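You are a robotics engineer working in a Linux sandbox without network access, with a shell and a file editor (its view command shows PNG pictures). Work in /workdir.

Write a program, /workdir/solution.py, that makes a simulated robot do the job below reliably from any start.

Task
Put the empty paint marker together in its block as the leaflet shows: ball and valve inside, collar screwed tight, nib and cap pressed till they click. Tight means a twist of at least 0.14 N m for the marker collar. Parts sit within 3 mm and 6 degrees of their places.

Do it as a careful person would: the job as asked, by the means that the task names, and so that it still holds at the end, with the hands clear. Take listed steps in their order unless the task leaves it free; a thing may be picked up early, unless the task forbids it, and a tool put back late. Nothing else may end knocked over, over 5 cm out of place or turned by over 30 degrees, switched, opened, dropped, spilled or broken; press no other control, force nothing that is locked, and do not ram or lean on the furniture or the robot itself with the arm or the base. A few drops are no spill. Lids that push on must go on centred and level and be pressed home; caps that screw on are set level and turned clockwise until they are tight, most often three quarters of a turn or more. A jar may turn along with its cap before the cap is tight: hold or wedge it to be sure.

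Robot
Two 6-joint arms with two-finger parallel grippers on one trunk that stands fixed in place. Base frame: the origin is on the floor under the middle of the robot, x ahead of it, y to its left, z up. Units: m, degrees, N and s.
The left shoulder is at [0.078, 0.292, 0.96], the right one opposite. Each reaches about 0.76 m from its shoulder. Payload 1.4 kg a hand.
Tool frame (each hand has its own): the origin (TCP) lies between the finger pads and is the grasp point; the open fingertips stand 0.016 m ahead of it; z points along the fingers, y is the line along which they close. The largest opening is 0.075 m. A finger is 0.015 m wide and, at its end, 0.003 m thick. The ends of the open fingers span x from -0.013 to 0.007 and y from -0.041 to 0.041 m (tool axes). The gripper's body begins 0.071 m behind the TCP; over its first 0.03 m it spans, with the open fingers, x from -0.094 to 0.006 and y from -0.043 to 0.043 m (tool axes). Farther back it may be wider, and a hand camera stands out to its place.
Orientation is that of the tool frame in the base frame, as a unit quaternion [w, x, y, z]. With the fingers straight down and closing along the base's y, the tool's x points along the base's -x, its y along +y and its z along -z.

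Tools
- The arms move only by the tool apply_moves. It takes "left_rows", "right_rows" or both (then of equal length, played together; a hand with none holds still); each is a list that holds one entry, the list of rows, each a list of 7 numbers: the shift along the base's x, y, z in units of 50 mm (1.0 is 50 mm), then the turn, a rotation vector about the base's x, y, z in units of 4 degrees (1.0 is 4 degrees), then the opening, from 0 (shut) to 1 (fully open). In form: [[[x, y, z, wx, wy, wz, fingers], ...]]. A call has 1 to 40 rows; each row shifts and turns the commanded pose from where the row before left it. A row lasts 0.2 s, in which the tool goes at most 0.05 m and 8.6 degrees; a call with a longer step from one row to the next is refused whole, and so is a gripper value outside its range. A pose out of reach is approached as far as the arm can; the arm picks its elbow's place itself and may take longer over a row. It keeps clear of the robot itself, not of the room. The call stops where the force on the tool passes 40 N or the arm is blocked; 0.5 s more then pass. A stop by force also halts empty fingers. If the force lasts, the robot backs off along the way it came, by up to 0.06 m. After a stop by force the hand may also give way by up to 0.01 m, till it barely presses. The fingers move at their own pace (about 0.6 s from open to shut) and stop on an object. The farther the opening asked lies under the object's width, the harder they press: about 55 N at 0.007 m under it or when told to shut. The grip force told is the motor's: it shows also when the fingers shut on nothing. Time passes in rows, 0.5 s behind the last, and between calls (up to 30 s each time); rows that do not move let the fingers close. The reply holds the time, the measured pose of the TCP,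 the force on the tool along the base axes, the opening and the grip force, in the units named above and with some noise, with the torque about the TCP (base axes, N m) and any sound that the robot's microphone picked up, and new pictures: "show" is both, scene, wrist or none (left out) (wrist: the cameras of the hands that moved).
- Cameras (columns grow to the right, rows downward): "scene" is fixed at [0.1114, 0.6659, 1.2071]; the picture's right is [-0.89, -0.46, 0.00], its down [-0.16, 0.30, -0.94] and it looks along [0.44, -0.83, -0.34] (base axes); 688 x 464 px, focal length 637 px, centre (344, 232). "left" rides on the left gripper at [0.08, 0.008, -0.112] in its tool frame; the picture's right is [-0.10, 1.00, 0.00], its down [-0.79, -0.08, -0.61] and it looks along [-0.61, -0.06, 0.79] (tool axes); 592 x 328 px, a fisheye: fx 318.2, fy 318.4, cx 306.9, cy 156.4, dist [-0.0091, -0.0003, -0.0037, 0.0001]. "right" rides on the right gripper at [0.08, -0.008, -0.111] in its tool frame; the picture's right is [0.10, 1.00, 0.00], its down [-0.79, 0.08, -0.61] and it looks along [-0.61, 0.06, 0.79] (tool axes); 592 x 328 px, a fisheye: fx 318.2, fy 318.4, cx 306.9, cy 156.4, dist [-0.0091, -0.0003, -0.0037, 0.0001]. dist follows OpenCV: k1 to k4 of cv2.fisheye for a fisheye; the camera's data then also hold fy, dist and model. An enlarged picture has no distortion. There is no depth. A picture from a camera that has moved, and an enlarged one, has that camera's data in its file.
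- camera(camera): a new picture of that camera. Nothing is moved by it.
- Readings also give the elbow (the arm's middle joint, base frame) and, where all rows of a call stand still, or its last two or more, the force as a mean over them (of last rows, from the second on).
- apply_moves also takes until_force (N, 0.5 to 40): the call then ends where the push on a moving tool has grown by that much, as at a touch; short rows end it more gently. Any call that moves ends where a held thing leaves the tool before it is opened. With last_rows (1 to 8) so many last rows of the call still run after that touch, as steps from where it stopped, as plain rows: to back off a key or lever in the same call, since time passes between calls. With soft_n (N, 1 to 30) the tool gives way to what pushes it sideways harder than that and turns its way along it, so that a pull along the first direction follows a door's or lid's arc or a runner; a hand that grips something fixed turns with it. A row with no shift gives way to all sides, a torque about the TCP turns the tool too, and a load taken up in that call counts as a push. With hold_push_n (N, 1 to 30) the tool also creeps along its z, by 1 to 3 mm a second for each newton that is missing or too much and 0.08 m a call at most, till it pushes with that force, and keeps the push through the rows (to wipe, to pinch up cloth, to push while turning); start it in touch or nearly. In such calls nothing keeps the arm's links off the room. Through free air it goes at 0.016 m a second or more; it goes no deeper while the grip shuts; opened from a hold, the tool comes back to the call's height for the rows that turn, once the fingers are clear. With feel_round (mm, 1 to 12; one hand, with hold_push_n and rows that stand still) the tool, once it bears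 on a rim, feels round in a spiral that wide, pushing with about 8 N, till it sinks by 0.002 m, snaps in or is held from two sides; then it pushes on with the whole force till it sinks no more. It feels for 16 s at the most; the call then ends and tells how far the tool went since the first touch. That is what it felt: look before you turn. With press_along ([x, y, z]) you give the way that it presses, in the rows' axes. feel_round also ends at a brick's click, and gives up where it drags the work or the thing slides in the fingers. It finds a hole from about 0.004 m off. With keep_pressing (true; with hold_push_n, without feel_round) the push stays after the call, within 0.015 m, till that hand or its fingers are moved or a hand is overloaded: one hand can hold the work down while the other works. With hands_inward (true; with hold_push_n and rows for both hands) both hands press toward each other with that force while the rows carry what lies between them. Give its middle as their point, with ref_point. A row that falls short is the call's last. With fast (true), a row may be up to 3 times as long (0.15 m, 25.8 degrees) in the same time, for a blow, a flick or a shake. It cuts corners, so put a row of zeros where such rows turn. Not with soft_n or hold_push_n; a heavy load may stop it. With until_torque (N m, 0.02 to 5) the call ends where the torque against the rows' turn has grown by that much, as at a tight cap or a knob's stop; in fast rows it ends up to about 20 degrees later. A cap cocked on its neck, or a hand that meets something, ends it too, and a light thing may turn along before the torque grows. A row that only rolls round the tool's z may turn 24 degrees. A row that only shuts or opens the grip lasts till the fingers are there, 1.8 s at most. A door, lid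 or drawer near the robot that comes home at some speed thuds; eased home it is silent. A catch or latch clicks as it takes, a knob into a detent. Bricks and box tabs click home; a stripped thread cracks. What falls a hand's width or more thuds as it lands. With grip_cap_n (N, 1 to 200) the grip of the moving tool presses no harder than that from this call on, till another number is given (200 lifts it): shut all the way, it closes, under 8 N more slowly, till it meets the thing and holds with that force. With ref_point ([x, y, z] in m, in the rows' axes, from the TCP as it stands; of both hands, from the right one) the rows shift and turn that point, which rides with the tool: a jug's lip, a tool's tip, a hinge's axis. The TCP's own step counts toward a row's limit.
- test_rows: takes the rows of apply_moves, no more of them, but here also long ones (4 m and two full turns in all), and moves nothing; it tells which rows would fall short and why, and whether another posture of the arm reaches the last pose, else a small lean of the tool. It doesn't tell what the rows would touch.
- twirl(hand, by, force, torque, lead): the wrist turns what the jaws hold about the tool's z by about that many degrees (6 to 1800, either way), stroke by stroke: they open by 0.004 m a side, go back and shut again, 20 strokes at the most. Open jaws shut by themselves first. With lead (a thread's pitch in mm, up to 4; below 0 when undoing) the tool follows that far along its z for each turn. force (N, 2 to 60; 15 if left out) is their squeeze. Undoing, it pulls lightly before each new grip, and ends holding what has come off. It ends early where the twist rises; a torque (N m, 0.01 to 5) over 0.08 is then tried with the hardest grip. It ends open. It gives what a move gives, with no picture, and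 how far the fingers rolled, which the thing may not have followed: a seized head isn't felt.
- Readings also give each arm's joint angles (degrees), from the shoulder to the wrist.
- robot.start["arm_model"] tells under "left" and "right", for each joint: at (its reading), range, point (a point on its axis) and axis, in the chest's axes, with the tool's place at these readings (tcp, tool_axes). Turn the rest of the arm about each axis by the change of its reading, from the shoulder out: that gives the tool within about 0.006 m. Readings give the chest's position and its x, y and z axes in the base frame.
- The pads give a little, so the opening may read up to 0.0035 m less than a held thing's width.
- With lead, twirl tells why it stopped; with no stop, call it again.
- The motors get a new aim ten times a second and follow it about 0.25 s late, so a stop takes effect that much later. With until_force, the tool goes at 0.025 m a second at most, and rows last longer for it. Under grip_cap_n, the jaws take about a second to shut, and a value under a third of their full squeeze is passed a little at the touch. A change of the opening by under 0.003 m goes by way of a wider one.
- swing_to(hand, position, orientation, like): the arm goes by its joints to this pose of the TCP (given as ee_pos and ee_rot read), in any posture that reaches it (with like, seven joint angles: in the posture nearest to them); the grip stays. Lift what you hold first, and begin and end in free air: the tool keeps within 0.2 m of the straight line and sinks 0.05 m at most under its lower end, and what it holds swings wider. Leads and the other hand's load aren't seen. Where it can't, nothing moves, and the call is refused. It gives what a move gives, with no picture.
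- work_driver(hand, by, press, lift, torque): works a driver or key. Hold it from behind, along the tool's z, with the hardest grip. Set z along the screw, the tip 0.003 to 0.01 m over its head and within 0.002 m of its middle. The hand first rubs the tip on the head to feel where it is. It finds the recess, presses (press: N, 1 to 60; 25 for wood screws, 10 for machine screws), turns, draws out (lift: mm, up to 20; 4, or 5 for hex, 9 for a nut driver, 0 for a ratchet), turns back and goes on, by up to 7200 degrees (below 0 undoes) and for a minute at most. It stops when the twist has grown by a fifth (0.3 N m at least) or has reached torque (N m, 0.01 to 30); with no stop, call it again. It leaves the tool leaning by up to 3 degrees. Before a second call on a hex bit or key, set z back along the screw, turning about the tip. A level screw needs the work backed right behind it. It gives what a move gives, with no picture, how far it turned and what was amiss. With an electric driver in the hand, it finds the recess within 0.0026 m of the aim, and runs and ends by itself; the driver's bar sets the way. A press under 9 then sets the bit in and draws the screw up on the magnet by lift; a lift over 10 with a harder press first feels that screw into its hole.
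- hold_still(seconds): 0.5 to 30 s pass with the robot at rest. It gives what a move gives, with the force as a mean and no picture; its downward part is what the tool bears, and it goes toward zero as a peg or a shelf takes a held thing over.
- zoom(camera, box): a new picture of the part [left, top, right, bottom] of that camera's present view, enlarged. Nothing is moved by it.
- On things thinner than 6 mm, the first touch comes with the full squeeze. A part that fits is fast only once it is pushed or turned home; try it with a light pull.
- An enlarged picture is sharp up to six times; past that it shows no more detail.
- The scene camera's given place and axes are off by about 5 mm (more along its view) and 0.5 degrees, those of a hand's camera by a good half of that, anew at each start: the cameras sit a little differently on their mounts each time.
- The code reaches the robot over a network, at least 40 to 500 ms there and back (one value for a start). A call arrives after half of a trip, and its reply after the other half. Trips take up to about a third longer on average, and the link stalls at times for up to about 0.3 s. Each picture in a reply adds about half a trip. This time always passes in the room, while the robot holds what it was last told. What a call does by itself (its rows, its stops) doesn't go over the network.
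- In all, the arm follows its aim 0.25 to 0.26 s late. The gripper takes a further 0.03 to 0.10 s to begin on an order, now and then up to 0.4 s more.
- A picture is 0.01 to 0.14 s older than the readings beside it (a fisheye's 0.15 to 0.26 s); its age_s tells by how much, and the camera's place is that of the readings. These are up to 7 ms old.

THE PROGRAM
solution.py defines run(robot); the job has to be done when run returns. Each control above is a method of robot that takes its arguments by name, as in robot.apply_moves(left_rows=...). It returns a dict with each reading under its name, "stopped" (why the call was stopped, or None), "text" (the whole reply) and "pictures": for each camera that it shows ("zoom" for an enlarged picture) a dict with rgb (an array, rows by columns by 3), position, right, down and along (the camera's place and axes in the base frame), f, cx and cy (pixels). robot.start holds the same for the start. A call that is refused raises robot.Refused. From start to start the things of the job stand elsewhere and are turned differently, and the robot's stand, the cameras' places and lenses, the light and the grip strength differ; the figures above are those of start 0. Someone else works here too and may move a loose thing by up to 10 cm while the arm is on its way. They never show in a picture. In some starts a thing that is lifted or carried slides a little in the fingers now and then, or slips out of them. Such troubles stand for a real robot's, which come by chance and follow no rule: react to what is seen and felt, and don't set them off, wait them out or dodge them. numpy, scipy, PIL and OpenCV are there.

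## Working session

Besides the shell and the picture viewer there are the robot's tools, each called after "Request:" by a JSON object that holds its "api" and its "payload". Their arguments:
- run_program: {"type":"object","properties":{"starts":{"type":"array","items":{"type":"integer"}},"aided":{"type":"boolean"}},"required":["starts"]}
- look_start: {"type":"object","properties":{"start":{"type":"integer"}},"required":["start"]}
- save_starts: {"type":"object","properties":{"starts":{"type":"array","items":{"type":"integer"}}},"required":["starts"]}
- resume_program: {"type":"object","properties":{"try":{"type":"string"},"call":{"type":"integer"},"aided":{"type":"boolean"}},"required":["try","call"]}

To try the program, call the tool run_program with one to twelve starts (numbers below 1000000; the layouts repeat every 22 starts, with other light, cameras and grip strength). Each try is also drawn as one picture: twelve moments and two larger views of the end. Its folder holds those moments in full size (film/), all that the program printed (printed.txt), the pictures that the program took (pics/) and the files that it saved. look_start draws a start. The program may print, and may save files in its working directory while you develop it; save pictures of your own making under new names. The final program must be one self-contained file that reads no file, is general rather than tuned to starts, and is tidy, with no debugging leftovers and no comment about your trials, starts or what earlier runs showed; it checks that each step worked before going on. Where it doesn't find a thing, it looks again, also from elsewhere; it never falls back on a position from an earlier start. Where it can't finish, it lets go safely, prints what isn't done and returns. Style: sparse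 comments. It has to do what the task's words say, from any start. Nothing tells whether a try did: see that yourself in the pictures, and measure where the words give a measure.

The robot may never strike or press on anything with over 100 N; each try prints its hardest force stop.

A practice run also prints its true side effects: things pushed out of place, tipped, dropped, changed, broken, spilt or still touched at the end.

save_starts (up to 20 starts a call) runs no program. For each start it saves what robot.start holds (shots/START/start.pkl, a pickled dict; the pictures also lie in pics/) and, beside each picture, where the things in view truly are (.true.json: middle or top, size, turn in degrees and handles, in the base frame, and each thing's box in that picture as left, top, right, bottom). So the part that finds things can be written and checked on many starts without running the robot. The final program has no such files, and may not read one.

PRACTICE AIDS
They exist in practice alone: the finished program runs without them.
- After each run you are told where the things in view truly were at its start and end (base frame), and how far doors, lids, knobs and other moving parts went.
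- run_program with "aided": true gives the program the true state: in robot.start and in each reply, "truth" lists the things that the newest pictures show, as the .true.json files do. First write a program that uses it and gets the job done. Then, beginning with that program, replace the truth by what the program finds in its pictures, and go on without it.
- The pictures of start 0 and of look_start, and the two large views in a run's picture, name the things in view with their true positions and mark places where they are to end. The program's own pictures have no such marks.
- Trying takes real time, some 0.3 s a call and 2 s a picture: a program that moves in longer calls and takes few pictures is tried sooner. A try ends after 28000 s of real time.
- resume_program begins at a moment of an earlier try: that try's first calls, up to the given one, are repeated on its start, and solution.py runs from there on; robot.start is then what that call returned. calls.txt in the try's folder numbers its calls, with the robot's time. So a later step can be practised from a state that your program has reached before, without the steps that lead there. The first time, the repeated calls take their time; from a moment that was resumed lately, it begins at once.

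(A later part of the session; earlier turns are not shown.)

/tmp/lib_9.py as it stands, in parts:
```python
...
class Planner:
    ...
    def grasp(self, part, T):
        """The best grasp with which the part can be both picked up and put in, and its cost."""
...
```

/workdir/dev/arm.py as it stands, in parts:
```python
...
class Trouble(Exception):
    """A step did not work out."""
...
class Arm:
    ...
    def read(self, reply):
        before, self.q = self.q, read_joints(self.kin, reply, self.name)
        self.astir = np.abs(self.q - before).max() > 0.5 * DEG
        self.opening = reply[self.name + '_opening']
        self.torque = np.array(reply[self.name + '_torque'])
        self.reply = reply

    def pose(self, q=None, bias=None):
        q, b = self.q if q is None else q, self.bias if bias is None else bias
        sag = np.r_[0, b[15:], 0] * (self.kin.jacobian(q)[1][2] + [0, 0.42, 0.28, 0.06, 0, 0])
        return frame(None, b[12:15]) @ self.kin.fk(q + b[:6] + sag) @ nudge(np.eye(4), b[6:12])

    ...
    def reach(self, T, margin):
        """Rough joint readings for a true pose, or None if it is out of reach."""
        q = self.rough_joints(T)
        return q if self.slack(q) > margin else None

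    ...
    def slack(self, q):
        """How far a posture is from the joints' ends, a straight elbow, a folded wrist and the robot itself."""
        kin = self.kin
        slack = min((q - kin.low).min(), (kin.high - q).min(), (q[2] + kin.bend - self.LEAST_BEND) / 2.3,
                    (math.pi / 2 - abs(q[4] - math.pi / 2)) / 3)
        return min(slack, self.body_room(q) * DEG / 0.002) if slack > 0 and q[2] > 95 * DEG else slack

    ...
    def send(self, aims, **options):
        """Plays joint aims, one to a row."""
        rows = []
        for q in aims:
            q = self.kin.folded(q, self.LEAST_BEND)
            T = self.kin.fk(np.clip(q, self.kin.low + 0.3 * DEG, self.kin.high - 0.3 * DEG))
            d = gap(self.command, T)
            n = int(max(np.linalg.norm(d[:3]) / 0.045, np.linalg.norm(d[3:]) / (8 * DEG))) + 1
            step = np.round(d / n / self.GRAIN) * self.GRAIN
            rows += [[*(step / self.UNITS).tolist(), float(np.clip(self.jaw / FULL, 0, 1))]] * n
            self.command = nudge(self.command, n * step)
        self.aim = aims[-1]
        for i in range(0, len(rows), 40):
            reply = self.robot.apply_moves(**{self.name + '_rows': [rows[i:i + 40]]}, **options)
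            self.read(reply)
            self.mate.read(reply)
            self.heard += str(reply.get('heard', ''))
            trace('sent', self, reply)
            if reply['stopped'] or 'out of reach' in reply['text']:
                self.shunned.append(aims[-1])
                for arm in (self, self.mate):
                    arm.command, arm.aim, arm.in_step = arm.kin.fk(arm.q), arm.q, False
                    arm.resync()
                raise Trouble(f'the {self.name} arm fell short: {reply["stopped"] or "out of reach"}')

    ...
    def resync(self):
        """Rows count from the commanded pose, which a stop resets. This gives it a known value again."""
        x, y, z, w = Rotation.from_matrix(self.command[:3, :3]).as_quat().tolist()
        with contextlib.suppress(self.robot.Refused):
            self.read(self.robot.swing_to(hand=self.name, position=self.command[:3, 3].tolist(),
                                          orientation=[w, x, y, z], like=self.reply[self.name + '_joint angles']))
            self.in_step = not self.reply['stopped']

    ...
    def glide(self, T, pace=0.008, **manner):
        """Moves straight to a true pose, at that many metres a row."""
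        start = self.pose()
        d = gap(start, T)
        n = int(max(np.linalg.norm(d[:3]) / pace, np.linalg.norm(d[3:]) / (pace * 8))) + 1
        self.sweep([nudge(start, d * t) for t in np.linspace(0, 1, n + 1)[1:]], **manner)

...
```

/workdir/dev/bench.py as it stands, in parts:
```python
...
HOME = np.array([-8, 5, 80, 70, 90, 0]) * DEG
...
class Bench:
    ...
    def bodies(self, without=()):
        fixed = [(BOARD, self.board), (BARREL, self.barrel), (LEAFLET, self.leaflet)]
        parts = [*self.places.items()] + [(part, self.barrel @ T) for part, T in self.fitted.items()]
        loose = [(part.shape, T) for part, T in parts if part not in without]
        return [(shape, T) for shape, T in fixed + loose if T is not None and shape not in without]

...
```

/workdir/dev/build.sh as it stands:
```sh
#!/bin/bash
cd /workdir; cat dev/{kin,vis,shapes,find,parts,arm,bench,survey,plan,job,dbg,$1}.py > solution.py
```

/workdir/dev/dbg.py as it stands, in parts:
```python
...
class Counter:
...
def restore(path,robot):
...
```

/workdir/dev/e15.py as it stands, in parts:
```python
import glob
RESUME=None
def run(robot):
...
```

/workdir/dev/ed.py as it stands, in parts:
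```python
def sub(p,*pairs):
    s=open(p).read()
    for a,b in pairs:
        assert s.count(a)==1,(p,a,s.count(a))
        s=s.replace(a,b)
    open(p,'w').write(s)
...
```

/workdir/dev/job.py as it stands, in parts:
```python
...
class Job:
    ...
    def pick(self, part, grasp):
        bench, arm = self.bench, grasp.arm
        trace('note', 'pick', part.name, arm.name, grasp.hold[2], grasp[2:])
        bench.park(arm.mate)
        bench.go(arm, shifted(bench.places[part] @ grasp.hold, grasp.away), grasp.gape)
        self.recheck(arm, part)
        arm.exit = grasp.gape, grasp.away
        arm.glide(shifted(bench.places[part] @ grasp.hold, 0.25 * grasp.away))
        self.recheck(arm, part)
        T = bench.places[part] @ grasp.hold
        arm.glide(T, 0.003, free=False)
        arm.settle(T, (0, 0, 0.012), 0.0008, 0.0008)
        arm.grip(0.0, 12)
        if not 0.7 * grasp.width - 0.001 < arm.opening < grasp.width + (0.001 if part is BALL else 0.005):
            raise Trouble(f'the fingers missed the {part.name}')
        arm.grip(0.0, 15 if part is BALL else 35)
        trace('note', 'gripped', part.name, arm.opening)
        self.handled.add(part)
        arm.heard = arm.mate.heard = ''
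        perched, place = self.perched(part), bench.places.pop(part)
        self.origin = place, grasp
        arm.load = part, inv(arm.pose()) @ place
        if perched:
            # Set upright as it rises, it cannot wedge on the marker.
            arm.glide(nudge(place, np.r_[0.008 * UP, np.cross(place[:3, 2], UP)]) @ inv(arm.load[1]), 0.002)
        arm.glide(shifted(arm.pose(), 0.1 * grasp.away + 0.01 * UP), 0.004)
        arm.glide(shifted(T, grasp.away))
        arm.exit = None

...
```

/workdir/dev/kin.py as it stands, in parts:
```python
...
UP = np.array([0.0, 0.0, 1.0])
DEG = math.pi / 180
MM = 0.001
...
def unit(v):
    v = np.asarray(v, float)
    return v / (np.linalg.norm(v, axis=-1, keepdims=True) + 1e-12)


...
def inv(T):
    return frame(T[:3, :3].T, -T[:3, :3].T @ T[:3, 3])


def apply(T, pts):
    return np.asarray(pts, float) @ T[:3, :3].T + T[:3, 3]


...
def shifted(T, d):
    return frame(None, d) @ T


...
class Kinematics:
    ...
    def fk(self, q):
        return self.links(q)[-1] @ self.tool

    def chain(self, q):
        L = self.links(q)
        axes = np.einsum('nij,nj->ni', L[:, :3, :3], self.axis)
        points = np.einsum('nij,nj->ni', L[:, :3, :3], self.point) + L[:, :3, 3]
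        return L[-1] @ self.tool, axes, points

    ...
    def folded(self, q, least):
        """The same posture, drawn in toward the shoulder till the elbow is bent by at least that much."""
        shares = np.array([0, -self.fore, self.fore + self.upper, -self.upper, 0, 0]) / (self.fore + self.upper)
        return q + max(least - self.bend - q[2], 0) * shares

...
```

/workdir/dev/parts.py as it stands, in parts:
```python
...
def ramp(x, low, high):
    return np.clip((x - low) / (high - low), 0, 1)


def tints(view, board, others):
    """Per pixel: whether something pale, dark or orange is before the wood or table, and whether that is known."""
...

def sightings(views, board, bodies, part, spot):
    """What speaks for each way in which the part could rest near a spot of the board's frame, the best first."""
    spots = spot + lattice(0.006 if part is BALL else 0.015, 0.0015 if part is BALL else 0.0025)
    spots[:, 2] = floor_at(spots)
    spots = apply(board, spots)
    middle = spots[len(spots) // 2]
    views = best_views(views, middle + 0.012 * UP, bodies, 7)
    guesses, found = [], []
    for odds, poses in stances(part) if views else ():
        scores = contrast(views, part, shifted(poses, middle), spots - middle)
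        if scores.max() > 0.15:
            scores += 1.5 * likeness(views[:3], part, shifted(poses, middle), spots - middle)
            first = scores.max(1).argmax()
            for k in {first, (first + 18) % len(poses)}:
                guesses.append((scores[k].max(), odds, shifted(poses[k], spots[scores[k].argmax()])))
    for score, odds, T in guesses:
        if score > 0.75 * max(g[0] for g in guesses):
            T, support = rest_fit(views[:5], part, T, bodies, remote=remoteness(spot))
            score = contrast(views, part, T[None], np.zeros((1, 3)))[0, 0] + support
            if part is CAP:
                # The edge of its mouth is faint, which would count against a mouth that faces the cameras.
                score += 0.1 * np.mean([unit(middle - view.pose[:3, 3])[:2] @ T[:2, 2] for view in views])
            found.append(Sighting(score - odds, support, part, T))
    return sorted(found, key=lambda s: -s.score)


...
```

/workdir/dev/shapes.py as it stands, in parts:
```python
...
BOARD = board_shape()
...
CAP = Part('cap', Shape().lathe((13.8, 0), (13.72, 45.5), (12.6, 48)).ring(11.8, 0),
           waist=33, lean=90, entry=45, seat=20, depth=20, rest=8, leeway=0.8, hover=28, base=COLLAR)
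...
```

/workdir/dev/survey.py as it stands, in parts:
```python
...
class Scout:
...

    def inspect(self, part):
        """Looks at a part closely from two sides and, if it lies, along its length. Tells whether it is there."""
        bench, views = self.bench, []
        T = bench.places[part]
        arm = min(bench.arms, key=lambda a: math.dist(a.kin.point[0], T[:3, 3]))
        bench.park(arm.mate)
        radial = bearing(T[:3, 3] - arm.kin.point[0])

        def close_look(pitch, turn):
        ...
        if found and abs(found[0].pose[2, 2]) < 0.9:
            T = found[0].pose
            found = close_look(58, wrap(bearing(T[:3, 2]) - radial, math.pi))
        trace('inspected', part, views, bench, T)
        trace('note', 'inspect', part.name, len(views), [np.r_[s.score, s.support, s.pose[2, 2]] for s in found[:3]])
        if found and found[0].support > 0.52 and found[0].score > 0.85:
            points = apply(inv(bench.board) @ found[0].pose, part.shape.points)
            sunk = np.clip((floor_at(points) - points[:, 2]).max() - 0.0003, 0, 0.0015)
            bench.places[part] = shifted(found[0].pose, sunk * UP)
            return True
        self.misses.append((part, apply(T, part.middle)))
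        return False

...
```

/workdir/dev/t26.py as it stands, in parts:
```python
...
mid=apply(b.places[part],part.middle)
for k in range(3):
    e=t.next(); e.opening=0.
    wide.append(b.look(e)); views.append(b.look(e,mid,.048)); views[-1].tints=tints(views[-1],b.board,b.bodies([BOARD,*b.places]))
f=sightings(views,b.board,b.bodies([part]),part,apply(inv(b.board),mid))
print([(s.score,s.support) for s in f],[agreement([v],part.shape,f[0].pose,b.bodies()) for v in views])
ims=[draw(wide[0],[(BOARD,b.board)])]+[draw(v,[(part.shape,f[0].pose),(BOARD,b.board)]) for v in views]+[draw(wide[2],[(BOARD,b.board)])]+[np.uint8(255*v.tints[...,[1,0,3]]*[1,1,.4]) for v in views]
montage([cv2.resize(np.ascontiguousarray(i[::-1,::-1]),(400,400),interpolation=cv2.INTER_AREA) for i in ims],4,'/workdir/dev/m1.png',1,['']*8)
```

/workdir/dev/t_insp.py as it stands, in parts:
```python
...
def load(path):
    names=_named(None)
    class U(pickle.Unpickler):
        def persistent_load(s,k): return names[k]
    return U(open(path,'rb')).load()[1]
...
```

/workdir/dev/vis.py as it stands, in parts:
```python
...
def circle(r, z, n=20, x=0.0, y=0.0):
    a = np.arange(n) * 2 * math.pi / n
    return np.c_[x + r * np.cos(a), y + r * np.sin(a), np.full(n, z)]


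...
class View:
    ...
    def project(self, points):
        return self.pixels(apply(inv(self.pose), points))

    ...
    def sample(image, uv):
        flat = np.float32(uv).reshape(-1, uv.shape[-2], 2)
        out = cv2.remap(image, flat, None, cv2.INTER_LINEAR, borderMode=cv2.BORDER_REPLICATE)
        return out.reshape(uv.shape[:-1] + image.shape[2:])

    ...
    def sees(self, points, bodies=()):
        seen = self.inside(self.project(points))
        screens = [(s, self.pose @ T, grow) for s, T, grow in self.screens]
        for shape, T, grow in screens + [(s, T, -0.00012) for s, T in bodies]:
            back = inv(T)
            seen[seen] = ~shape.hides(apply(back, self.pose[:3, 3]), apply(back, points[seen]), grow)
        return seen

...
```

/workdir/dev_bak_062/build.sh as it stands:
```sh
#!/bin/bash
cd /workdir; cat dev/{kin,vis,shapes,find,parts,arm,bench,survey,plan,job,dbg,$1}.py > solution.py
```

```bash
cd /workdir && rm -rf dev_bak_072 && mkdir dev_bak_072 && cp dev/*.py dev_bak_072/ && cd dev && python - <<'E'
from ed import sub
sub('arm.py',
("""                    (math.pi / 2 - abs(q[4] - math.pi / 2)) / 3)
""","""                    (math.pi / 2 - abs(q[4] - math.pi / 2)) / 3, 65 * DEG + 0.45 * q[2] - q[3])
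"""),
("""                    arm.command, arm.aim, arm.in_step = arm.kin.fk(arm.q), arm.q, False
""","""                    arm.aim = arm.kin.folded(arm.q, 1.4 * self.LEAST_BEND)
                    arm.command, arm.in_step = arm.kin.fk(arm.aim), False
"""),
("""        with contextlib.suppress(self.robot.Refused):
            self.read(self.robot.swing_to(hand=self.name, position=self.command[:3, 3].tolist(),
                                          orientation=[w, x, y, z], like=self.reply[self.name + '_joint angles']))
""","""        elbow_up = np.insert(self.kin.folded(self.q, self.LEAST_BEND) / DEG, 2, 0.0)
        with contextlib.suppress(self.robot.Refused):
            self.read(self.robot.swing_to(hand=self.name, position=self.command[:3, 3].tolist(),
                                          orientation=[w, x, y, z], like=elbow_up.tolist()))
"""))
sub('parts.py',
("""def sightings(views""",'''def hollowness(views, T, bodies):
    """From -1 to 1: whether the cap's ends look as they should in that pose, its mouth unevenly lit, its top flat."""
    disc = np.vstack([circle(r, 0, 16) for r in (3, 6, 8, 10)]) * MM
    votes = []
    for view, (end, side) in itertools.product(views, ((0, -1), (CAP.length, 1))):
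        face = apply(T, disc + end * UP)
        if side * unit(view.pose[:3, 3] - face[0]) @ T[:3, 2] > 0.35 and view.sees(face, bodies).all():
            light = np.log(view.sample(view.soft, view.project(face))[:, 0] + 12)
            unevenness = light.std() + (light - disc @ np.linalg.pinv(disc) @ light).std()
            votes.append(side * (1 - 2 * ramp(unevenness, 0.09, 0.17)))
    return sum(votes) / max(len(votes), 1)


def sightings(views'''),
("""                # The edge of its mouth is faint, which would count against a mouth that faces the cameras.
                score += 0.1 * np.mean([unit(middle - view.pose[:3, 3])[:2] @ T[:2, 2] for view in views])
""","""                score += 0.15 * hollowness(views, T, bodies)
"""))
sub('survey.py',
("def inspect(self, part):","def inspect(self, part, again=False):"),
("""            bench.places[part] = shifted(found[0].pose, sunk * UP)
            return True
""","""            moved = math.dist(apply(found[0].pose, part.middle), apply(bench.places[part], part.middle)) > 0.015
            bench.places[part] = shifted(found[0].pose, sunk * UP)
            return again or not moved or self.inspect(part, True)
"""))
sub('job.py',
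("""        T = bench.places[part] @ grasp.hold
        arm.glide(T, 0.003, free=False)
""","""        T = bench.places[part] @ grasp.hold
        if arm.reach(T, 0.5 * DEG) is None:
            raise Trouble(f'the {part.name} is out of reach as it lies now')
        arm.glide(T, 0.003, free=False)
"""))
E
cd .. && cat > dev/t43.py <<'E'
exec(open('/workdir/dev/t5.py').read())
dv.trace=lambda k,*a: 0
rng=np.random.default_rng(0)
for f in sorted(glob.glob('/tmp/w/ck_cap_*.pkl'))[int(sys.argv[1])::2]:
  b,views,T,old=restore(f,None)
  if len(views)<3 and rng.random()<.7: continue
  for v in views: v.soft=cv2.GaussianBlur(v.rgb.astype(np.float32),(0,0),0.8); v.tints=tints(v,b.board,b.bodies([BOARD,*b.places]))
  line=f[14:-10].ljust(16); T=old[0][3]; poses=[v.pose for v in views]
  for noise in (0,.0008,.0015):
    for v,p in zip(views,poses): v.pose=shifted(p,rng.normal(size=3)*noise)
    found=sightings(views,b.board,b.bodies([CAP]),CAP,apply(inv(b.board),apply(T,CAP.middle)))
    line+=' | '+' '.join(f"{s.score:.2f}/{s.support:.2f}{'+' if s.pose[:3,2]@T[:3,2]>.9 else '-'}" for s in found[:2])
  print(line)
E
export OMP_NUM_THREADS=1 OPENBLAS_NUM_THREADS=1; python dev/t43.py 0 > /tmp/a & python dev/t43.py 1 > /tmp/b; wait; sort /tmp/a /tmp/b; cat dev/t15.py | head -30
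```

```text
053_start147     | 1.89/0.77+ 1.45/0.63- | 1.87/0.76+ 1.39/0.58- | 1.59/0.55+ 1.15/0.46-
053_start148     | 1.98/0.87+ 1.35/0.54- | 1.60/0.64+ 1.36/0.44- | 1.66/0.74+ 1.48/0.55-
053_start152     | 1.89/0.78+ 1.53/0.72- | 1.56/0.47+ 1.22/0.44- | 1.54/0.54+ 1.15/0.51-
053_start153     | 1.99/0.87+ 1.35/0.54- | 1.72/0.63+ 1.22/0.41- | 1.68/0.62+ 1.18/0.44-
053_start159     | 1.87/0.77+ 1.50/0.70- | 1.55/0.47+ 1.30/0.50- | 1.49/0.44+ 1.35/0.57-
053_start163     | 1.87/0.76+ 1.53/0.71- | 1.68/0.57+ 1.48/0.68- | 1.42/0.50+ 1.06/0.50-
054_start220     | 1.85/0.74+ 1.18/0.48- | 1.81/0.71+ 1.13/0.43- | 1.55/0.51+ 0.96/0.29-
054_start221     | 1.92/0.82+ 1.22/0.52- | 1.92/0.82+ 1.21/0.51- | 1.62/0.51+ 1.10/0.40-
054_start225     | 1.89/0.78+ 1.50/0.69- | 1.89/0.78+ 1.49/0.68- | 1.88/0.78+ 1.47/0.67-
054_start226     | 1.86/0.84+ 1.14/0.52- | 1.85/0.83+ 1.15/0.53- | 1.86/0.85+ 1.00/0.39-
054_start228     | 1.92/0.82+ 1.23/0.53- | 1.76/0.66+ 1.23/0.53- | 1.24/0.30+ 0.79/0.19-
054_start229     | 1.86/0.75+ 1.51/0.69- | 1.64/0.54+ 1.35/0.55- | 1.79/0.67+ 1.36/0.61-
054_start236     | 1.98/0.87+ 1.29/0.48- | 1.87/0.76+ 1.37/0.56- | 1.86/0.75+ 1.20/0.39-
063_start2006    | 1.91/0.80+ 1.23/0.53- | 1.92/0.82+ 1.20/0.50- | 1.83/0.73+ 1.15/0.45-
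063_start257     | 1.90/0.79+ 1.44/0.63- | 1.74/0.64+ 1.41/0.60- | 1.39/0.33+ 0.98/0.33-
063_start29      | 1.91/0.81+ 1.20/0.50- | 1.93/0.83+ 1.21/0.51- | 1.46/0.41+ 1.13/0.43-
063_start30015   | 1.94/0.84+ 1.24/0.53- | 1.71/0.61+ 1.17/0.47- | 1.92/0.82+ 1.21/0.50-
063_start64      | 1.89/0.78+ 1.54/0.72- | 1.87/0.76+ 1.51/0.70- | 1.77/0.65+ 1.38/0.57-
065_start253     | 1.99/0.87+ 1.47/0.65- | 1.76/0.66+ 1.33/0.52- | 1.41/0.64+ 1.21/0.43-
065_start254     | 1.96/0.85+ 1.21/0.51- | 1.91/0.81+ 1.11/0.47- | 1.92/0.82+ 1.11/0.48-
065_start258     | 1.99/0.88+ 1.39/0.58- | 1.87/0.76+ 1.27/0.46- | 1.31/0.41- 1.24/0.49+
065_start261     | 1.90/0.80+ 1.23/0.53- | 1.48/0.55+ 1.17/0.49- | 1.82/0.71+ 1.17/0.50-
065_start262     | 1.88/0.77+ 1.50/0.69- | 1.57/0.57+ 1.27/0.56- | 1.68/0.61+ 1.38/0.61-
065_start263     | 1.98/0.86+ 1.36/0.54- | 1.97/0.86+ 1.31/0.50- | 1.61/0.56+ 1.18/0.40-
065_start279     | 1.90/0.78+ 1.44/0.62- | 1.88/0.76+ 1.36/0.54- | 1.57/0.52+ 1.21/0.47-
065_start301     | 1.88/0.77+ 1.42/0.61- | 1.81/0.71+ 1.40/0.59- | 1.46/0.47+ 1.17/0.31-
067_start1011    | 1.98/0.87+ 1.50/0.68- | 1.88/0.85+ 1.34/0.54- | 1.66/0.64+ 1.38/0.60-
067_start264     | 1.95/0.84+ 1.29/0.59- | 1.94/0.84+ 1.30/0.60- | 1.97/0.86+ 1.21/0.53-
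067_start269     | 1.91/0.81+ 1.66/0.86- | 1.90/0.79+ 1.66/0.85- | 1.89/0.79+ 1.63/0.83-
067_start273     | 1.95/0.83+ 1.68/0.87- | 1.95/0.83+ 1.67/0.86- | 1.91/0.80+ 1.62/0.81-
067_start275     | 2.05/0.94+ 1.53/0.71- | 1.89/0.81+ 1.40/0.65- | 2.03/0.92+ 1.55/0.73-
069_start312     | 1.89/0.79+ 1.22/0.52- | 1.78/0.68+ 1.18/0.48- | 1.40/0.36+ 1.07/0.37-
070_start323     | 1.87/0.76+ 1.41/0.59- | 1.60/0.55+ 1.22/0.41- | 1.66/0.59+ 1.24/0.43-
070_start324     | 1.99/0.87+ 1.36/0.55- | 1.97/0.86+ 1.39/0.58- | 1.41/0.41- 1.31/0.56+
070_start325     | 1.88/0.78+ 1.22/0.52- | 1.86/0.76+ 1.18/0.48- | 1.41/0.33+ 0.90/0.28-
070_start326     | 1.92/0.82+ 1.23/0.52- | 1.90/0.80+ 1.21/0.51- | 1.88/0.78+ 1.21/0.50-
070_start327     | 1.91/0.81+ 1.20/0.50- | 1.91/0.81+ 1.15/0.45- | 1.20/0.32+ 0.91/0.29-
070_start328     | 1.90/0.79+ 1.51/0.69- | 1.68/0.58+ 1.42/0.62- | 1.76/0.65+ 1.44/0.62-
070_start329     | 1.99/0.87+ 1.36/0.54- | 1.79/0.67+ 1.35/0.54- | 1.34/0.38- 1.34/0.37+
070_start335     | 1.89/0.79+ 1.48/0.67- | 1.87/0.77+ 1.42/0.63- | 1.41/0.45+ 0.95/0.26-
071_start126187  | 1.89/0.79+ 1.17/0.46- | 1.90/0.80+ 1.15/0.45- | 1.67/0.57+ 1.14/0.44-
071_start310407  | 1.87/0.76+ 1.49/0.68- | 1.77/0.67+ 1.39/0.59- | 1.51/0.46+ 1.13/0.47-
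071_start490902  | 2.00/0.88+ 1.39/0.57- | 1.84/0.88+ 1.31/0.50- | 1.50/0.58+ 1.36/0.49-
071_start499301  | 2.04/0.92+ 1.51/0.69- | 2.03/0.92+ 1.51/0.70- | 1.86/0.75+ 1.44/0.65-
071_start556356  | 1.89/0.78+ 1.54/0.73- | 1.55/0.45+ 1.41/0.62- | 1.67/0.58+ 1.31/0.52-
072_start111385  | 1.98/0.87+ 1.37/0.56- | 1.67/0.72+ 1.45/0.50- | 1.71/0.66+ 1.18/0.45-
072_start57088   | 1.88/0.77+ 1.53/0.71- | 1.83/0.72+ 1.46/0.67- | 1.62/0.57+ 1.31/0.57-
072_start586645  | 1.84/0.88+ 1.64/0.68- | 1.74/0.78+ 1.56/0.62- | 1.64/0.80+ 1.43/0.57-
072_start586645  | 1.99/0.87+ 1.44/0.62- | 1.99/0.87+ 1.44/0.62- | 1.22/0.36+ 1.14/0.41-
072_start626909  | 1.89/0.79+ 1.24/0.54- | 1.90/0.79+ 1.25/0.54- | 1.84/0.74+ 1.20/0.50-
072_start696893  | 1.99/0.88+ 1.34/0.53- | 1.70/0.65+ 1.27/0.45- | 1.55/0.66+ 1.30/0.39-
072_start70059   | 1.97/0.85+ 1.45/0.63- | 1.81/0.69+ 1.36/0.55- | 1.80/0.73+ 1.33/0.53-
exec(open('/workdir/dev/t5.py').read())
Arm.shunned=[]
dv.trace=lambda k,*a: 0
def desc(g): return f"{g.arm.name[0]}{math.degrees(math.atan2(-g.hold[2,0],-g.hold[2,2])):4.0f}" if g else '-----'
for s in (range(int(sys.argv[1]),22,2) if len(sys.argv)<3 else list(map(int,sys.argv[2:]))[int(sys.argv[1])::2]):
    b=restore(f'/tmp/w/ck_L{s}.pkl',None); P=Planner(b); line=[]; t=time.time()
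    for p in PARTS:
        T=b.places[p]; on=P.deliverable(p,T); c,g=P.choose(p,T,on)
        if c>4: line.append(f"{p.name[:3]}{'L' if T[2,2]<.5 else ' '} {c:4.1f} "+desc(g))
        if c>7:
            d=P.detour(p,T)
            if not d: line.append(f'NO DETOUR {len(on)}')
            else:
                c,g=P.choose(p,d[1],on); line.append(f'[{desc(d[0])} w{d[0].width*1000:.0f} g{d[0].gape*1000:.0f} to {d[1][:3,3]} {c:.1f} {desc(g)}]')
        b.places.pop(p); b.fitted[p]=level(0,0,p.seat+(.091 if p.base else 0),s*.7)
    print(f'{s:2}',' '.join(line),int(time.time()-t))
```

```bash
cd /workdir && export OMP_NUM_THREADS=1 OPENBLAS_NUM_THREADS=1; python dev/t15.py 0 > /tmp/a & python dev/t15.py 1 > /tmp/b; wait; sort -n /tmp/a /tmp/b > /tmp/new; cp dev/arm.py /tmp/arm_new.py; cp dev_bak_072/arm.py dev/arm.py;  python dev/t15.py 0 > /tmp/a & python dev/t15.py 1 > /tmp/b; wait; sort -n /tmp/a /tmp/b > /tmp/old; cp /tmp/arm_new.py dev/arm.py; diff <(sed 's/ [0-9]*$//' /tmp/old) <(sed 's/ [0-9]*$//' /tmp/new); dev/build.sh e15; sed -i "s/^RESUME=None/RESUME=('072_start586645','4ins3')/" solution.py
```

```text
9c9
<  8 val   8.4 l  10 NO DETOUR 4128 colL  inf ----- [r-130 w47 g63 to [0.26 0.28 0.75] 3.6 l  85]
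---
>  8 val   8.4 l  10 NO DETOUR 4032 colL  inf ----- [r-130 w47 g63 to [0.26 0.28 0.75] 3.6 l  85]
13c13
< 12 colL  6.4 r  85 nibL  7.5 l  90 [r -83 w16 g32 to [ 0.33 -0.23  0.77] 5.2 r  80]
---
> 12 colL  6.8 l -45 nibL  7.5 l  90 [r -83 w16 g32 to [ 0.33 -0.23  0.77] 5.2 r  80]
```

Request:
{"api": "resume_program", "payload": {"try": "072_start586645", "call": 655, "aided": true}}

```text
start 586645: the program ran to its end; ended at 1499 s after 167 calls; force stops 1, the hardest at 54 N; side effects: none; picture: runs/075_start586645/film.png
truly, at the start (base frame, m): mixing ball middle [0.547, 0.092, 0.763], turned -6.0 degrees; marker valve middle [0.579, 0.135, 0.775], turned -46.0 degrees; marker collar middle [0.459, -0.088, 0.753], turned 89.0 degrees; felt nib middle [0.465, 0.001, 0.757], turned -19.0 degrees; jumbo marker cap middle [0.524, -0.301, 0.753], turned -173.0 degrees; empty marker barrel middle [0.56, -0.06, 0.81], turned -90.0 degrees; marker filling board middle [0.56, -0.06, 0.767], turned -90.0 degrees
truly, at the end (base frame, m): marker valve middle [0.558, -0.058, 0.857], turned -61.0 degrees; marker collar middle [0.558, -0.058, 0.871], turned 18.0 degrees; felt nib middle [0.558, -0.058, 0.895], turned 18.0 degrees; jumbo marker cap middle [0.558, -0.058, 0.893], turned 155.0 degrees; empty marker barrel middle [0.558, -0.058, 0.81], turned -90.0 degrees
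the right arm fell short: out of reach
the right arm fell short: out of reach
the right arm fell short: out of reach
the right arm fell short: stopped in row 20 (right hand): the arm was blocked; the commanded pose is now the measured one
the right arm fell short: stopped in row 20 (right hand): the arm was blocked; the commanded pose is now the measured one
the right arm fell short: stopped in row 20 (right hand): the arm was blocked; the commanded pose is now the measured one
```

```bash
cd /workdir && grep -v "^reg .* \[0.\] \[0.\]" runs/075_start586645/log.txt | cut -c1-250 | head -50; python - <<'E'
import pickle,numpy as np,glob
np.set_printoptions(precision=1,suppress=True,linewidth=200)
S=pickle.load(open('/workdir/runs/075_start586645/sent.pkl','rb'))
for i,(n,q,a,t,J) in enumerate(S[:14]): print(i,n,np.degrees(a),np.degrees(q))
print()
for f in sorted(glob.glob('/workdir/runs/0[67]*/sent.pkl')):
    S=pickle.load(open(f,'rb')); s=int(f.split('start')[1].split('/')[0])
    R=[(65+.45*np.degrees(x[2][2])-np.degrees(x[2][3]),np.degrees(x[2]),np.degrees(x[1]-x[2])) for x in S]
    if R:
      m=min(R,key=lambda r:r[0])
      if m[0]<2.5: print(s,s%22,round(m[0],1),m[1],m[2],sum(r[0]<3 for r in R))
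E
sed -n '655,685p' runs/075_start586645/calls.txt
```

```text
#### cap cpu 0
CHECKPOINT 4ins1 655
REPLY 1218.7 ['right hand out of reach, approached as far as the arm can: row 5 (row 5: joint 3, 4 at its end (1 is at the shoulder); short by 0.023 m and 2.0 degrees)']
TROUBLE the right arm fell short: out of reach ['attempt', 'g', 'install', 'review', 'in_place', 'park', 'travel', 'follow', 'send']
REPLY 1224.9 ['right hand out of reach, approached as far as the arm can: row 1 (row 1: joint 3, 4 at its end (1 is at the shoulder); short by 0.006 m and 0.0 degrees)']
TROUBLE the right arm fell short: out of reach ['attempt', 'recover', 'withdraw', 'glide', 'sweep', 'follow', 'send']
REPLY 1231.2 ['right hand out of reach, approached as far as the arm can: row 1 (row 1: joint 3, 4 at its end (1 is at the shoulder); short by 0.006 m and 0.0 degrees)']
TROUBLE the right arm fell short: out of reach ['attempt', 'recover', 'withdraw', 'glide', 'sweep', 'follow', 'send']
REPLY 1245.5 ['stopped in row 20 (right hand): the arm was blocked; the commanded pose is now the measured one']
TROUBLE the right arm fell short: stopped in row 20 (right hand): the arm was blocked; the commanded pose is now the measured one ['attempt', 'recover', 'park', 'travel', 'follow', 'send']
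CHECKPOINT 4ins2 674
REPLY 1253.6 ['stopped in row 20 (right hand): the arm was blocked; the commanded pose is now the measured one']
TROUBLE the right arm fell short: stopped in row 20 (right hand): the arm was blocked; the commanded pose is now the measured one ['attempt', 'g', 'install', 'review', 'in_place', 'park', 'travel', 'follow', 'send']
REPLY 1261.7 ['stopped in row 20 (right hand): the arm was blocked; the commanded pose is now the measured one']
TROUBLE the right arm fell short: stopped in row 20 (right hand): the arm was blocked; the commanded pose is now the measured one ['attempt', 'recover', 'park', 'travel', 'follow', 'send']
CHECKPOINT 4ins3 681
track [-0.17 -0.21  0.    0.   -0.    0.35] (0.8619793617752761, 0.7427089012100743)
review cap 0.540253236537666
watch [-0.37 -0.37  0.01 -0.69  5.74 -0.  ] [0.74 0.84 0.69 0.41] [True, True]
fit 1 cap [ 0.84 -0.04  0.29 -1.18 -1.93 -0.01] [0.22 0.22] [112.  98.]
reg right [0.97] [62.] [ 0.77  1.5   0.4   1.96 -3.86  1.21]
inspect cap 3 [array([ 1.98,  0.87, -0.01]), array([1.45, 0.63, 0.08])]
cost 4.186787436146509
pick cap right [ 0.71  0.   -0.71  0.04] (0.027599999977470546, 0.04359999997747055, array([-0.03, -0.  ,  0.06]))
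fit 2 recheck [ 0.39  0.48 -0.42 -0.01  0.13  0.04] 0.8418348723936725 0
fit 3 recheck [ 0.39  0.65 -0.36  0.01 -0.17 -0.09] 0.776760720134593 0
gripped cap 0.0262
reg right [0.91] [174.] [ 0.66 -2.43 -1.75 -6.36  1.35 -3.59]
watch [-0.26 -0.47 -0.   -5.4  -2.21  0.  ] [0.84 0.44 0.   0.51 0.   0.72] [True, True, True]
fit 4 cap [-1.17 -0.62 -1.72 -0.88  1.22  0.  ] [0.67 0.79 0.92] [99. 39. 25.]
pass [-1.45  0.56 13.34]
watch [ 0.21 -0.25 -0.   -2.5  -5.59 -0.  ] [0.72 0.65 0.94 0.51 0.88 0.69] [True, True, True]
fit 5 cap [ 0.63  1.08  0.78  1.18 -1.19 -0.  ] [0.61 0.85 0.92] [103.  90.  22.]
aimed [0.91 0.88 3.15]
watch [-0.16 -0.28 -0.   -2.94 -2.65  0.  ] [0.76 0.6  0.91 0.51 0.85 0.75] [True, True, True]
fit 6 cap [-0.   -0.2  -0.05  0.34 -0.07  0.  ] [0.51 0.89 0.9 ] [103.  93.  22.]
aimed [ 0.   -0.45  0.94]
swing 0 [-0.68 -0.33 -2.46]
swing 0 [-0.65 -0.51 -2.46]
dip [-0.65 -0.51 -2.46]
settled 14 [ -0.26   0.24   0.15 -31.47  19.23   4.74]
swing 0 [-0.16 -0.04  0.03]
swing 0 [-0.09  0.19 -0.76]
dip [-0.09  0.19 -0.76]
settled 10 [  0.08   0.04  -0.5  -27.71  12.72  11.87]
swing 0 [-0.74 -0.59 -4.21]
dip [-0.74 -0.59 -4.21]
lower [ 1.33  1.34 -0.42]
lower [-0.31  0.96 -0.36]
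lower [ 3.71 -0.33  0.18]
0 right [-8.   5.  79.9 70.  90.   0. ] [ -3.9  80.4   4.3  84.7  91.5 -14.4]
1 right [ -3.8  79.5   2.1  85.1  91.6 -14.2] [ -3.8  80.5   2.3  86.1  91.5 -14.2]
2 right [ -3.8  79.5   2.1  85.1  91.6 -14.2] [ -3.8  80.5   2.3  86.1  91.5 -14.2]
3 right [ -3.7  60.9  29.7  78.1  91.5 -14.1] [ -3.8  80.4   2.3  86.1  91.5 -14.2]
4 right [ -3.8  78.5   2.1  85.3  91.6 -14.2] [ -3.8  79.5   2.3  86.4  91.5 -14.2]
5 right [ -3.8  78.5   2.1  85.3  91.6 -14.2] [ -3.8  79.5   2.3  86.4  91.5 -14.2]
6 right [ -3.7  60.   29.7  78.3  91.5 -14.1] [ -3.8  79.4   2.3  86.4  91.5 -14.2]
7 right [ -3.8  77.5   2.4  86.   91.5 -14.2] [ -3.8  77.5   2.2  87.2  91.5 -14.2]
8 right [ -3.8  77.5   2.4  86.   91.5 -14.2] [ -3.7  77.5   2.2  87.2  91.5 -14.2]
9 right [ -3.7  58.1  29.7  78.9  91.5 -14.1] [ -3.7  76.6   2.2  88.2  91.5 -14.2]
10 right [-8.   4.9 80.  70.  90.   0. ] [-6.6 60.8  0.9 88.9 90.7 -3.7]
11 right [-8.   4.9 80.  70.  90.   0. ] [-6.9 58.5  0.8 88.9 90.3 -2.7]
12 right [-8.   4.9 80.  70.  90.   0. ] [-7.1 55.9  1.2 88.8 90.3 -1.8]
13 right [-8.   4.9 80.  70.  90.   0. ] [-8.   4.4 81.4 69.5 89.7 -0. ]

1005 15 -8.5 [  25.2   63.3   29.9   86.9   84.7 -116.9] [  4.5  -4.7  -0.9  -9.8  29.2 199.5] 4
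2006 4 -2.1 [ 38.   68.3  29.7  80.4 134.1 -99.6] [ 0.1  1.7  0.   0.3 -0.   0. ] 2
253 11 -4.1 [25.5 56.6 29.7 82.4 91.3 -0.7] [-0.1  0.5 -0.2  0.6 -0.1 -0.1] 11
255 13 -7.7 [29.4 57.  31.7 87.  88.8 20. ] [-0.1 -0.2 -1.1 -0.9 -0.1 -0.1] 15
258 16 1.8 [  2.3  65.1  44.   83.   95.3 -20.1] [-0.1  0.3 -0.1  0.3  0.   0.1] 4
260 18 -2.7 [27.2 51.8 41.1 86.2 88.2 40.9] [-0.1  0.3 -0.1 -0.5 -0.1 -0.2] 4
263 21 -0.4 [30.9 50.9 41.4 84.  90.8 28.2] [-0.1  0.4 -1.  -1.5 -0.  -0.3] 1
1011 21 1.2 [31.1 60.4 41.2 82.3 87.4 31.2] [ 0.1  0.4 -1.3  0.9 -0.1  0.2] 2
320 12 0.6 [ 56.8  62.6  48.7  86.3  96.6 -75.8] [-0.1  0.4  0.3 -0.1 -0.1 -0.1] 4
321 13 -4.1 [28.  52.9 39.1 86.7 88.5 32.1] [-0.1  0.  -0.3  0.1  0.  -0.1] 4
323 15 0.1 [-20.6  72.5  38.7  82.3  56.6  58.5] [-0.  -0.1  0.2 -2.6  0.  -0.1] 5
326 18 -0.4 [27.4 50.6 43.1 84.8 88.4 41. ] [-0.   0.3 -0.5  0.4 -0.1 -0.3] 4
327 19 0.3 [ 17.2  61.8  39.9  82.7  91.9 -26.6] [ 0.1 -0.6  1.1 -0.4  0.1  0.1] 2
329 21 0.1 [29.9 50.6 42.1 83.9 89.7 30. ] [-0.1  0.2 -0.4 -1.5 -0.1 -0.3] 1
335 5 1.7 [26.3 47.6 48.9 85.3 88.8 36.6] [-0.   0.2 -0.2  0.3  0.1  0.1] 1
139185 13 -6.1 [28.6 55.  35.2 87.  88.8 28.1] [-0.   0.3 -0.9 -0.3 -0.  -0.1] 5
737145 13 1.4 [27.  49.7 45.3 84.  88.1 42.7] [ 0.   0.1  0.1  0.  -0.2  0.1] 4
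111385 21 -2.2 [30.1 51.6 40.  85.2 90.4 30.7] [-0.   0.   0.3 -2.7 -0.  -0.2] 5
559654 18 -0.3 [27.4 50.1 43.8 85.  88.  41.1] [-0.1 -0.1 -0.   0.3 -0.1 -0.2] 1
586645 15 -20.5 [ -4.2  74.6   4.8  87.7  91.2 -12.6] [ 0.1 -0.5 -2.2  0.7  0.  -0.1] 43
696893 21 -1.8 [30.  52.2 39.8 84.7 89.7 26.3] [-0.1 -0.  -0.3 -2.5 -0.  -0.2] 1
586645 15 -20.0 [ -3.8  77.5   2.4  86.   91.5 -14.2] [ 0.   0.1 -0.2  1.2 -0.  -0. ] 9
655 1216.7 s swing_to
656 1218.7 s apply_moves
657 1220.2 s swing_to
658 1221.3 s swing_to
659 1222.5 s apply_moves
660 1223.8 s apply_moves
661 1224.9 s apply_moves
662 1226.4 s swing_to
663 1227.5 s swing_to
664 1228.7 s apply_moves
665 1230.0 s apply_moves
666 1231.2 s apply_moves
667 1232.6 s swing_to
668 1233.7 s swing_to
669 1234.9 s apply_moves
670 1236.2 s apply_moves
671 1240.0 s apply_moves
672 1245.5 s apply_moves
673 1247.0 s swing_to
674 1248.1 s swing_to
675 1253.6 s apply_moves
676 1255.1 s swing_to
677 1256.2 s swing_to
678 1261.7 s apply_moves
679 1263.2 s swing_to
680 1264.3 s swing_to
681 1269.3 s apply_moves
682 1270.4 s apply_moves
683 1270.9 s zoom
684 1271.5 s zoom
685 1272.2 s zoom
```

```bash
cd /workdir && cat > dev/e22.py <<'E'
def run(robot):
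    robot=Counter(robot)
    J=restore('/workdir/runs/072_start586645/ck_4ins3.pkl',robot); b=J.bench; a=b.arms[1]
    a.read(robot.hold_still(seconds=0.5)); print(a.q/DEG, a.reply['right_joint angles'])
    for bend,lift in ((21,0),(21,4),(30,4),(40,6),(55,8)):
        q=a.kin.folded(a.q,bend*DEG)-[0,lift*DEG,0,0,0,0]; T=a.kin.fk(q)
        x, y, z, w = Rotation.from_matrix(T[:3, :3]).as_quat().tolist()
        try:
            r=robot.swing_to(hand='right',position=T[:3,3].tolist(),orientation=[w,x,y,z],like=np.insert(q/DEG,2,0).tolist()); a.read(r)
            print(bend,q/DEG,a.q/DEG,[l for l in r['text'].split('\n') if not l.startswith(('left','right_','right joints','chest','stops so'))])
        except robot.Refused as e: print(bend,'refused',e)
E
dev/build.sh e22
```

```text
(no output)
```

Request:
{"api": "resume_program", "payload": {"try": "072_start586645", "call": 655, "aided": true}}

```text
start 586645: the program ran to its end; ended at 1225 s after 6 calls; force stops 0; side effects: none; picture: runs/076_start586645/film.png
truly, at the start (base frame, m): mixing ball middle [0.547, 0.092, 0.763], turned -6.0 degrees; marker valve middle [0.579, 0.135, 0.775], turned -46.0 degrees; marker collar middle [0.459, -0.088, 0.753], turned 89.0 degrees; felt nib middle [0.465, 0.001, 0.757], turned -19.0 degrees; jumbo marker cap middle [0.524, -0.301, 0.753], turned -173.0 degrees; empty marker barrel middle [0.56, -0.06, 0.81], turned -90.0 degrees; marker filling board middle [0.56, -0.06, 0.767], turned -90.0 degrees
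truly, at the end (base frame, m): marker valve middle [0.558, -0.058, 0.857], turned -61.0 degrees; marker collar middle [0.558, -0.058, 0.871], turned 18.0 degrees; felt nib middle [0.558, -0.058, 0.895], turned 18.0 degrees; jumbo marker cap middle [0.49, -0.335, 0.754], turned -85.0 degrees; empty marker barrel middle [0.558, -0.058, 0.81], turned -90.0 degrees; marker filling board middle [0.558, -0.058, 0.767], turned -90.0 degrees; paint marker leaflet middle [0.821, -0.067, 0.873], turned -91.0 degrees
[ -3.13  86.7    4.69  82.48  92.03 -16.53] [-3.1, 86.7, 0.0, 4.7, 82.5, 92.0, -16.5]
21 [ -3.13  72.01  34.77  67.1   92.03 -16.53] [ -3.19  85.67   2.    82.62  92.02 -16.5 ] ['clock: 1219.5']
21 [ -3.19  65.66  34.77  65.87  92.02 -16.5 ] [ -3.2   84.59   2.4   83.81  91.97 -16.5 ] ['clock: 1220.7']
30 [ -3.2   60.37  43.77  62.66  91.97 -16.5 ] [ -3.19  83.5    2.09  85.28  92.01 -16.5 ] ['clock: 1221.9']
40 [ -3.19  52.25  53.77  58.86  92.01 -16.5 ] [ -3.18  80.82   2.2   87.88  92.01 -16.5 ] ['clock: 1223.2']
55 [ -3.18  40.29  68.77  53.85  92.01 -16.5 ] [ -3.17  78.23   2.22  88.2   92.02 -15.92] ['clock: 1224.5']
```

```bash
cd /workdir && cat > dev/e22.py <<'E'
def run(robot):
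    robot=Counter(robot)
    J=restore('/workdir/runs/072_start586645/ck_4ins3.pkl',robot); b=J.bench; a=b.arms[1]
    a.read(robot.hold_still(seconds=0.5)); print(a.q/DEG, a.reply['right_joint angles'])
    def swing(q):
        T=a.kin.fk(q)
        x, y, z, w = Rotation.from_matrix(T[:3, :3]).as_quat().tolist()
        try:
            r=robot.swing_to(hand='right',position=T[:3,3].tolist(),orientation=[w,x,y,z],like=np.insert(q/DEG,2,0).tolist()); a.read(r)
            print(q/DEG,a.q/DEG,r['right_ee_pos'],r['right_force'],[l for l in r['text'].split('\n') if not l.startswith(('left','right_','right joints','chest','stops so'))])
            a.read(robot.hold_still(seconds=2)); print('   ',a.q/DEG)
        except robot.Refused as e: print('refused',e)
    swing(a.q-[0,6*DEG,0,0,0,0])
    for bend in (0,3,8,15,25,40):
        swing(a.kin.folded(a.q,bend*DEG))
E
dev/build.sh e22
```

```text
(no output)
```

Request:
{"api": "resume_program", "payload": {"try": "072_start586645", "call": 655, "aided": true}}

```text
start 586645: the program ran to its end; ended at 1248 s after 15 calls; force stops 0; side effects: none; picture: runs/077_start586645/film.png
truly, at the start (base frame, m): mixing ball middle [0.547, 0.092, 0.763], turned -6.0 degrees; marker valve middle [0.579, 0.135, 0.775], turned -46.0 degrees; marker collar middle [0.459, -0.088, 0.753], turned 89.0 degrees; felt nib middle [0.465, 0.001, 0.757], turned -19.0 degrees; jumbo marker cap middle [0.524, -0.301, 0.753], turned -173.0 degrees; empty marker barrel middle [0.56, -0.06, 0.81], turned -90.0 degrees; marker filling board middle [0.56, -0.06, 0.767], turned -90.0 degrees
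truly, at the end (base frame, m): marker valve middle [0.558, -0.058, 0.857], turned -61.0 degrees; marker collar middle [0.558, -0.058, 0.871], turned 18.0 degrees; felt nib middle [0.558, -0.058, 0.895], turned 18.0 degrees; jumbo marker cap middle [0.49, -0.335, 0.754], turned -85.0 degrees; empty marker barrel middle [0.558, -0.058, 0.81], turned -90.0 degrees; marker filling board middle [0.558, -0.058, 0.767], turned -90.0 degrees; paint marker leaflet middle [0.821, -0.067, 0.873], turned -91.0 degrees
[ -3.13  86.7    4.69  82.48  92.03 -16.53] [-3.1, 86.7, 0.0, 4.7, 82.5, 92.0, -16.5]
[ -3.13  80.7    4.69  82.48  92.03 -16.53] [ -3.13  80.6    6.79  81.69  91.99 -16.49] [0.5847, -0.347, 0.8308] [-2.9, -0.5, -2.5] ['clock: 1219.4']
    [ -3.11  80.39   4.09  82.58  92.03 -16.51]
[ -3.11  75.67  13.77  77.63  92.03 -16.51] [ -3.13  80.5    7.11  82.03  92.02 -16.49] [0.5824, -0.347, 0.8303] [-2.5, 1.3, -1.7] ['clock: 1223.6']
    [ -3.12  79.07   8.68  80.39  92.01 -16.5 ]
[ -3.12  75.11  16.77  76.25  92.01 -16.5 ] [ -3.11  79.19   8.92  80.34  92.   -16.53] [0.587, -0.347, 0.8343] [0.5, 0.3, -1.3] ['clock: 1227.7']
    [ -3.11  79.16   8.99  80.33  92.   -16.53]
[ -3.11  72.92  21.77  73.79  92.   -16.53] [ -3.11  79.87   7.59  81.02  92.   -16.53] [0.5867, -0.347, 0.8339] [0.0, 0.5, -0.7] ['clock: 1231.9']
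    [ -3.11  79.87   7.6   81.03  92.   -16.53]
[ -3.11  69.53  28.77  70.2   92.   -16.53] [ -3.14  80.88   2.48  82.19  92.   -16.53] [0.5943, -0.3477, 0.8471] [4.4, -0.9, 2.3] ['clock: 1236.1']
    [ -3.12  81.77   2.18  83.8   92.03 -16.5 ]
[ -3.12  63.89  38.77  65.09  92.03 -16.5 ] [ -3.13  80.36   2.29  83.83  92.01 -16.52] [0.5887, -0.3473, 0.8521] [3.6, 0.2, 3.4] ['clock: 1240.6']
    [ -3.13  81.01   2.19  84.98  91.98 -16.5 ]
[ -3.13  55.8   53.77  58.6   91.98 -16.5 ] [ -3.17  81.     2.18  86.86  92.   -16.53] [0.5751, -0.3468, 0.8465] [3.6, -0.3, 2.4] ['clock: 1244.8']
    [ -3.19  81.03   2.11  87.11  92.01 -16.5 ]
```

```bash
cd /workdir && python - <<'E'
s=open('dev/e22.py').read()
s=s[:s.index("    for bend in")]+"""    for k in range(3):
        swing(a.kin.folded(a.q,0))
        p=a.kin.chain(a.q)[2]; d=unit(p[3]-p[1])*0.1
        r=robot.apply_moves(right_rows=[[[*d.tolist(),0,0,0,0.6]]*(3+2*k)+[[*(-d).tolist(),0,0,0,0.6]]*(8+2*k)]); a.read(r); print('out',a.q/DEG,r['stopped'])
        swing(a.kin.folded(a.q,30*DEG))
        if a.q[2]>20*DEG: return
    for k in range(3):
        swing(HOME)
        if a.q[2]>20*DEG: return
"""
open('dev/e22.py','w').write(s)
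E
dev/build.sh e22
```

```text
(no output)
```

Request:
{"api": "resume_program", "payload": {"try": "072_start586645", "call": 655, "aided": true}}

```text
start 586645: the program ran to its end; ended at 1265 s after 24 calls; force stops 0; side effects: none; picture: runs/078_start586645/film.png
truly, at the start (base frame, m): mixing ball middle [0.547, 0.092, 0.763], turned -6.0 degrees; marker valve middle [0.579, 0.135, 0.775], turned -46.0 degrees; marker collar middle [0.459, -0.088, 0.753], turned 89.0 degrees; felt nib middle [0.465, 0.001, 0.757], turned -19.0 degrees; jumbo marker cap middle [0.524, -0.301, 0.753], turned -173.0 degrees; empty marker barrel middle [0.56, -0.06, 0.81], turned -90.0 degrees; marker filling board middle [0.56, -0.06, 0.767], turned -90.0 degrees
truly, at the end (base frame, m): marker collar middle [0.558, -0.058, 0.871], turned 18.0 degrees; felt nib middle [0.558, -0.058, 0.895], turned 18.0 degrees; jumbo marker cap middle [0.49, -0.335, 0.754], turned -85.0 degrees; empty marker barrel middle [0.558, -0.058, 0.81], turned -90.0 degrees; marker filling board middle [0.558, -0.058, 0.767], turned -90.0 degrees; paint marker leaflet middle [0.821, -0.067, 0.873], turned -91.0 degrees
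[ -3.13  86.7    4.69  82.48  92.03 -16.53] [-3.1, 86.7, 0.0, 4.7, 82.5, 92.0, -16.5]
[ -3.13  80.7    4.69  82.48  92.03 -16.53] [ -3.13  80.6    6.79  81.69  91.99 -16.49] [0.5847, -0.347, 0.8308] [-2.9, -0.5, -2.5] ['clock: 1219.4']
    [ -3.11  80.39   4.09  82.58  92.03 -16.51]
[ -3.11  75.67  13.77  77.63  92.03 -16.51] [ -3.13  77.93  12.21  78.88  92.02 -16.49] [0.5857, -0.3471, 0.8311] [0.0, 1.2, -1.5] ['clock: 1223.6']
    [ -3.11  74.87  14.3   77.53  91.98 -16.5 ]
out [ -3.13  76.2   11.78  78.66  92.01 -16.52] None
[ -3.13  60.57  43.77  62.31  92.01 -16.52] [ -3.1   81.5    0.7   85.39  92.02 -16.5 ] [0.5843, -0.3468, 0.8485] [-0.5, -0.1, 0.7] ['clock: 1229.6']
    [ -3.16  83.51   0.41  86.92  91.97 -16.52]
[ -3.16  76.99  13.77  80.09  91.97 -16.52] [ -3.16  81.61   8.42  84.43  91.98 -16.49] [0.5655, -0.3461, 0.8157] [-3.0, -0.2, -2.1] ['clock: 1233.9']
    [ -3.17  80.81   8.6   82.99  92.01 -16.51]
out [ -3.17  80.81   8.6   82.99  92.01 -16.51] None
[ -3.17  63.63  43.77  65.01  92.01 -16.51] [ -3.23  83.03   2.73  86.82  92.   -16.5 ] [0.5693, -0.3471, 0.8268] [5.2, -0.4, 2.2] ['clock: 1239.5']
    [ -3.25  83.61   2.1   88.2   92.   -16.53]
[ -3.25  77.91  13.77  82.24  92.   -16.53] [ -3.2   83.19   7.98  86.87  92.03 -16.52] [0.5526, -0.346, 0.8052] [-2.9, -0.3, -2.6] ['clock: 1243.8']
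    [ -3.2   81.67   8.48  85.19  92.03 -16.51]
out [ -3.21  81.64   8.51  85.19  92.03 -16.51] None
[ -3.21  64.41  43.77  67.16  92.03 -16.51] [ -3.24  83.73   2.8   87.28  92.03 -16.52] [0.5653, -0.3471, 0.8205] [4.3, 0.0, 2.2] ['clock: 1249.3']
    [ -3.24  84.09   2.1   88.32  92.03 -16.49]
[-8.  5. 80. 70. 90.  0.] [-6.3  61.86  2.48 87.8  91.62 -4.7 ] [0.577, -0.3654, 1.0119] [2.4, -1.0, 1.9] ['clock: 1254.0']
    [-6.32 61.91  2.11 88.11 91.5  -4.38]
[-8.  5. 80. 70. 90.  0.] [-6.32 61.9   2.11 88.11 91.5  -4.38] [0.5762, -0.3649, 1.0128] [1.6, 0.0, 1.7] ['clock: 1258.1']
    [-6.34 61.91  2.02 88.14 91.51 -4.32]
[-8.  5. 80. 70. 90.  0.] [-6.34 61.9   2.02 88.14 91.51 -4.32] [0.5762, -0.3651, 1.0132] [2.9, -0.8, 2.2] ['clock: 1262.1']
    [-6.39 61.89  1.98 88.17 91.49 -4.29]
```

```bash
cd /workdir && python - <<'E'
s=open('dev/e22.py').read()
s=s[:s.index("    swing(a.q-")]+"""    swing(a.q-[0,15*DEG,0,0,0,0])
    for bend in (26,36,46):
        q=a.kin.folded(a.q,bend*DEG); q[3]=87*DEG
        swing(q)
        if a.q[2]>20*DEG: break
    swing(HOME)
"""
open('dev/e22.py','w').write(s)
E
dev/build.sh e22
```

```text
(no output)
```

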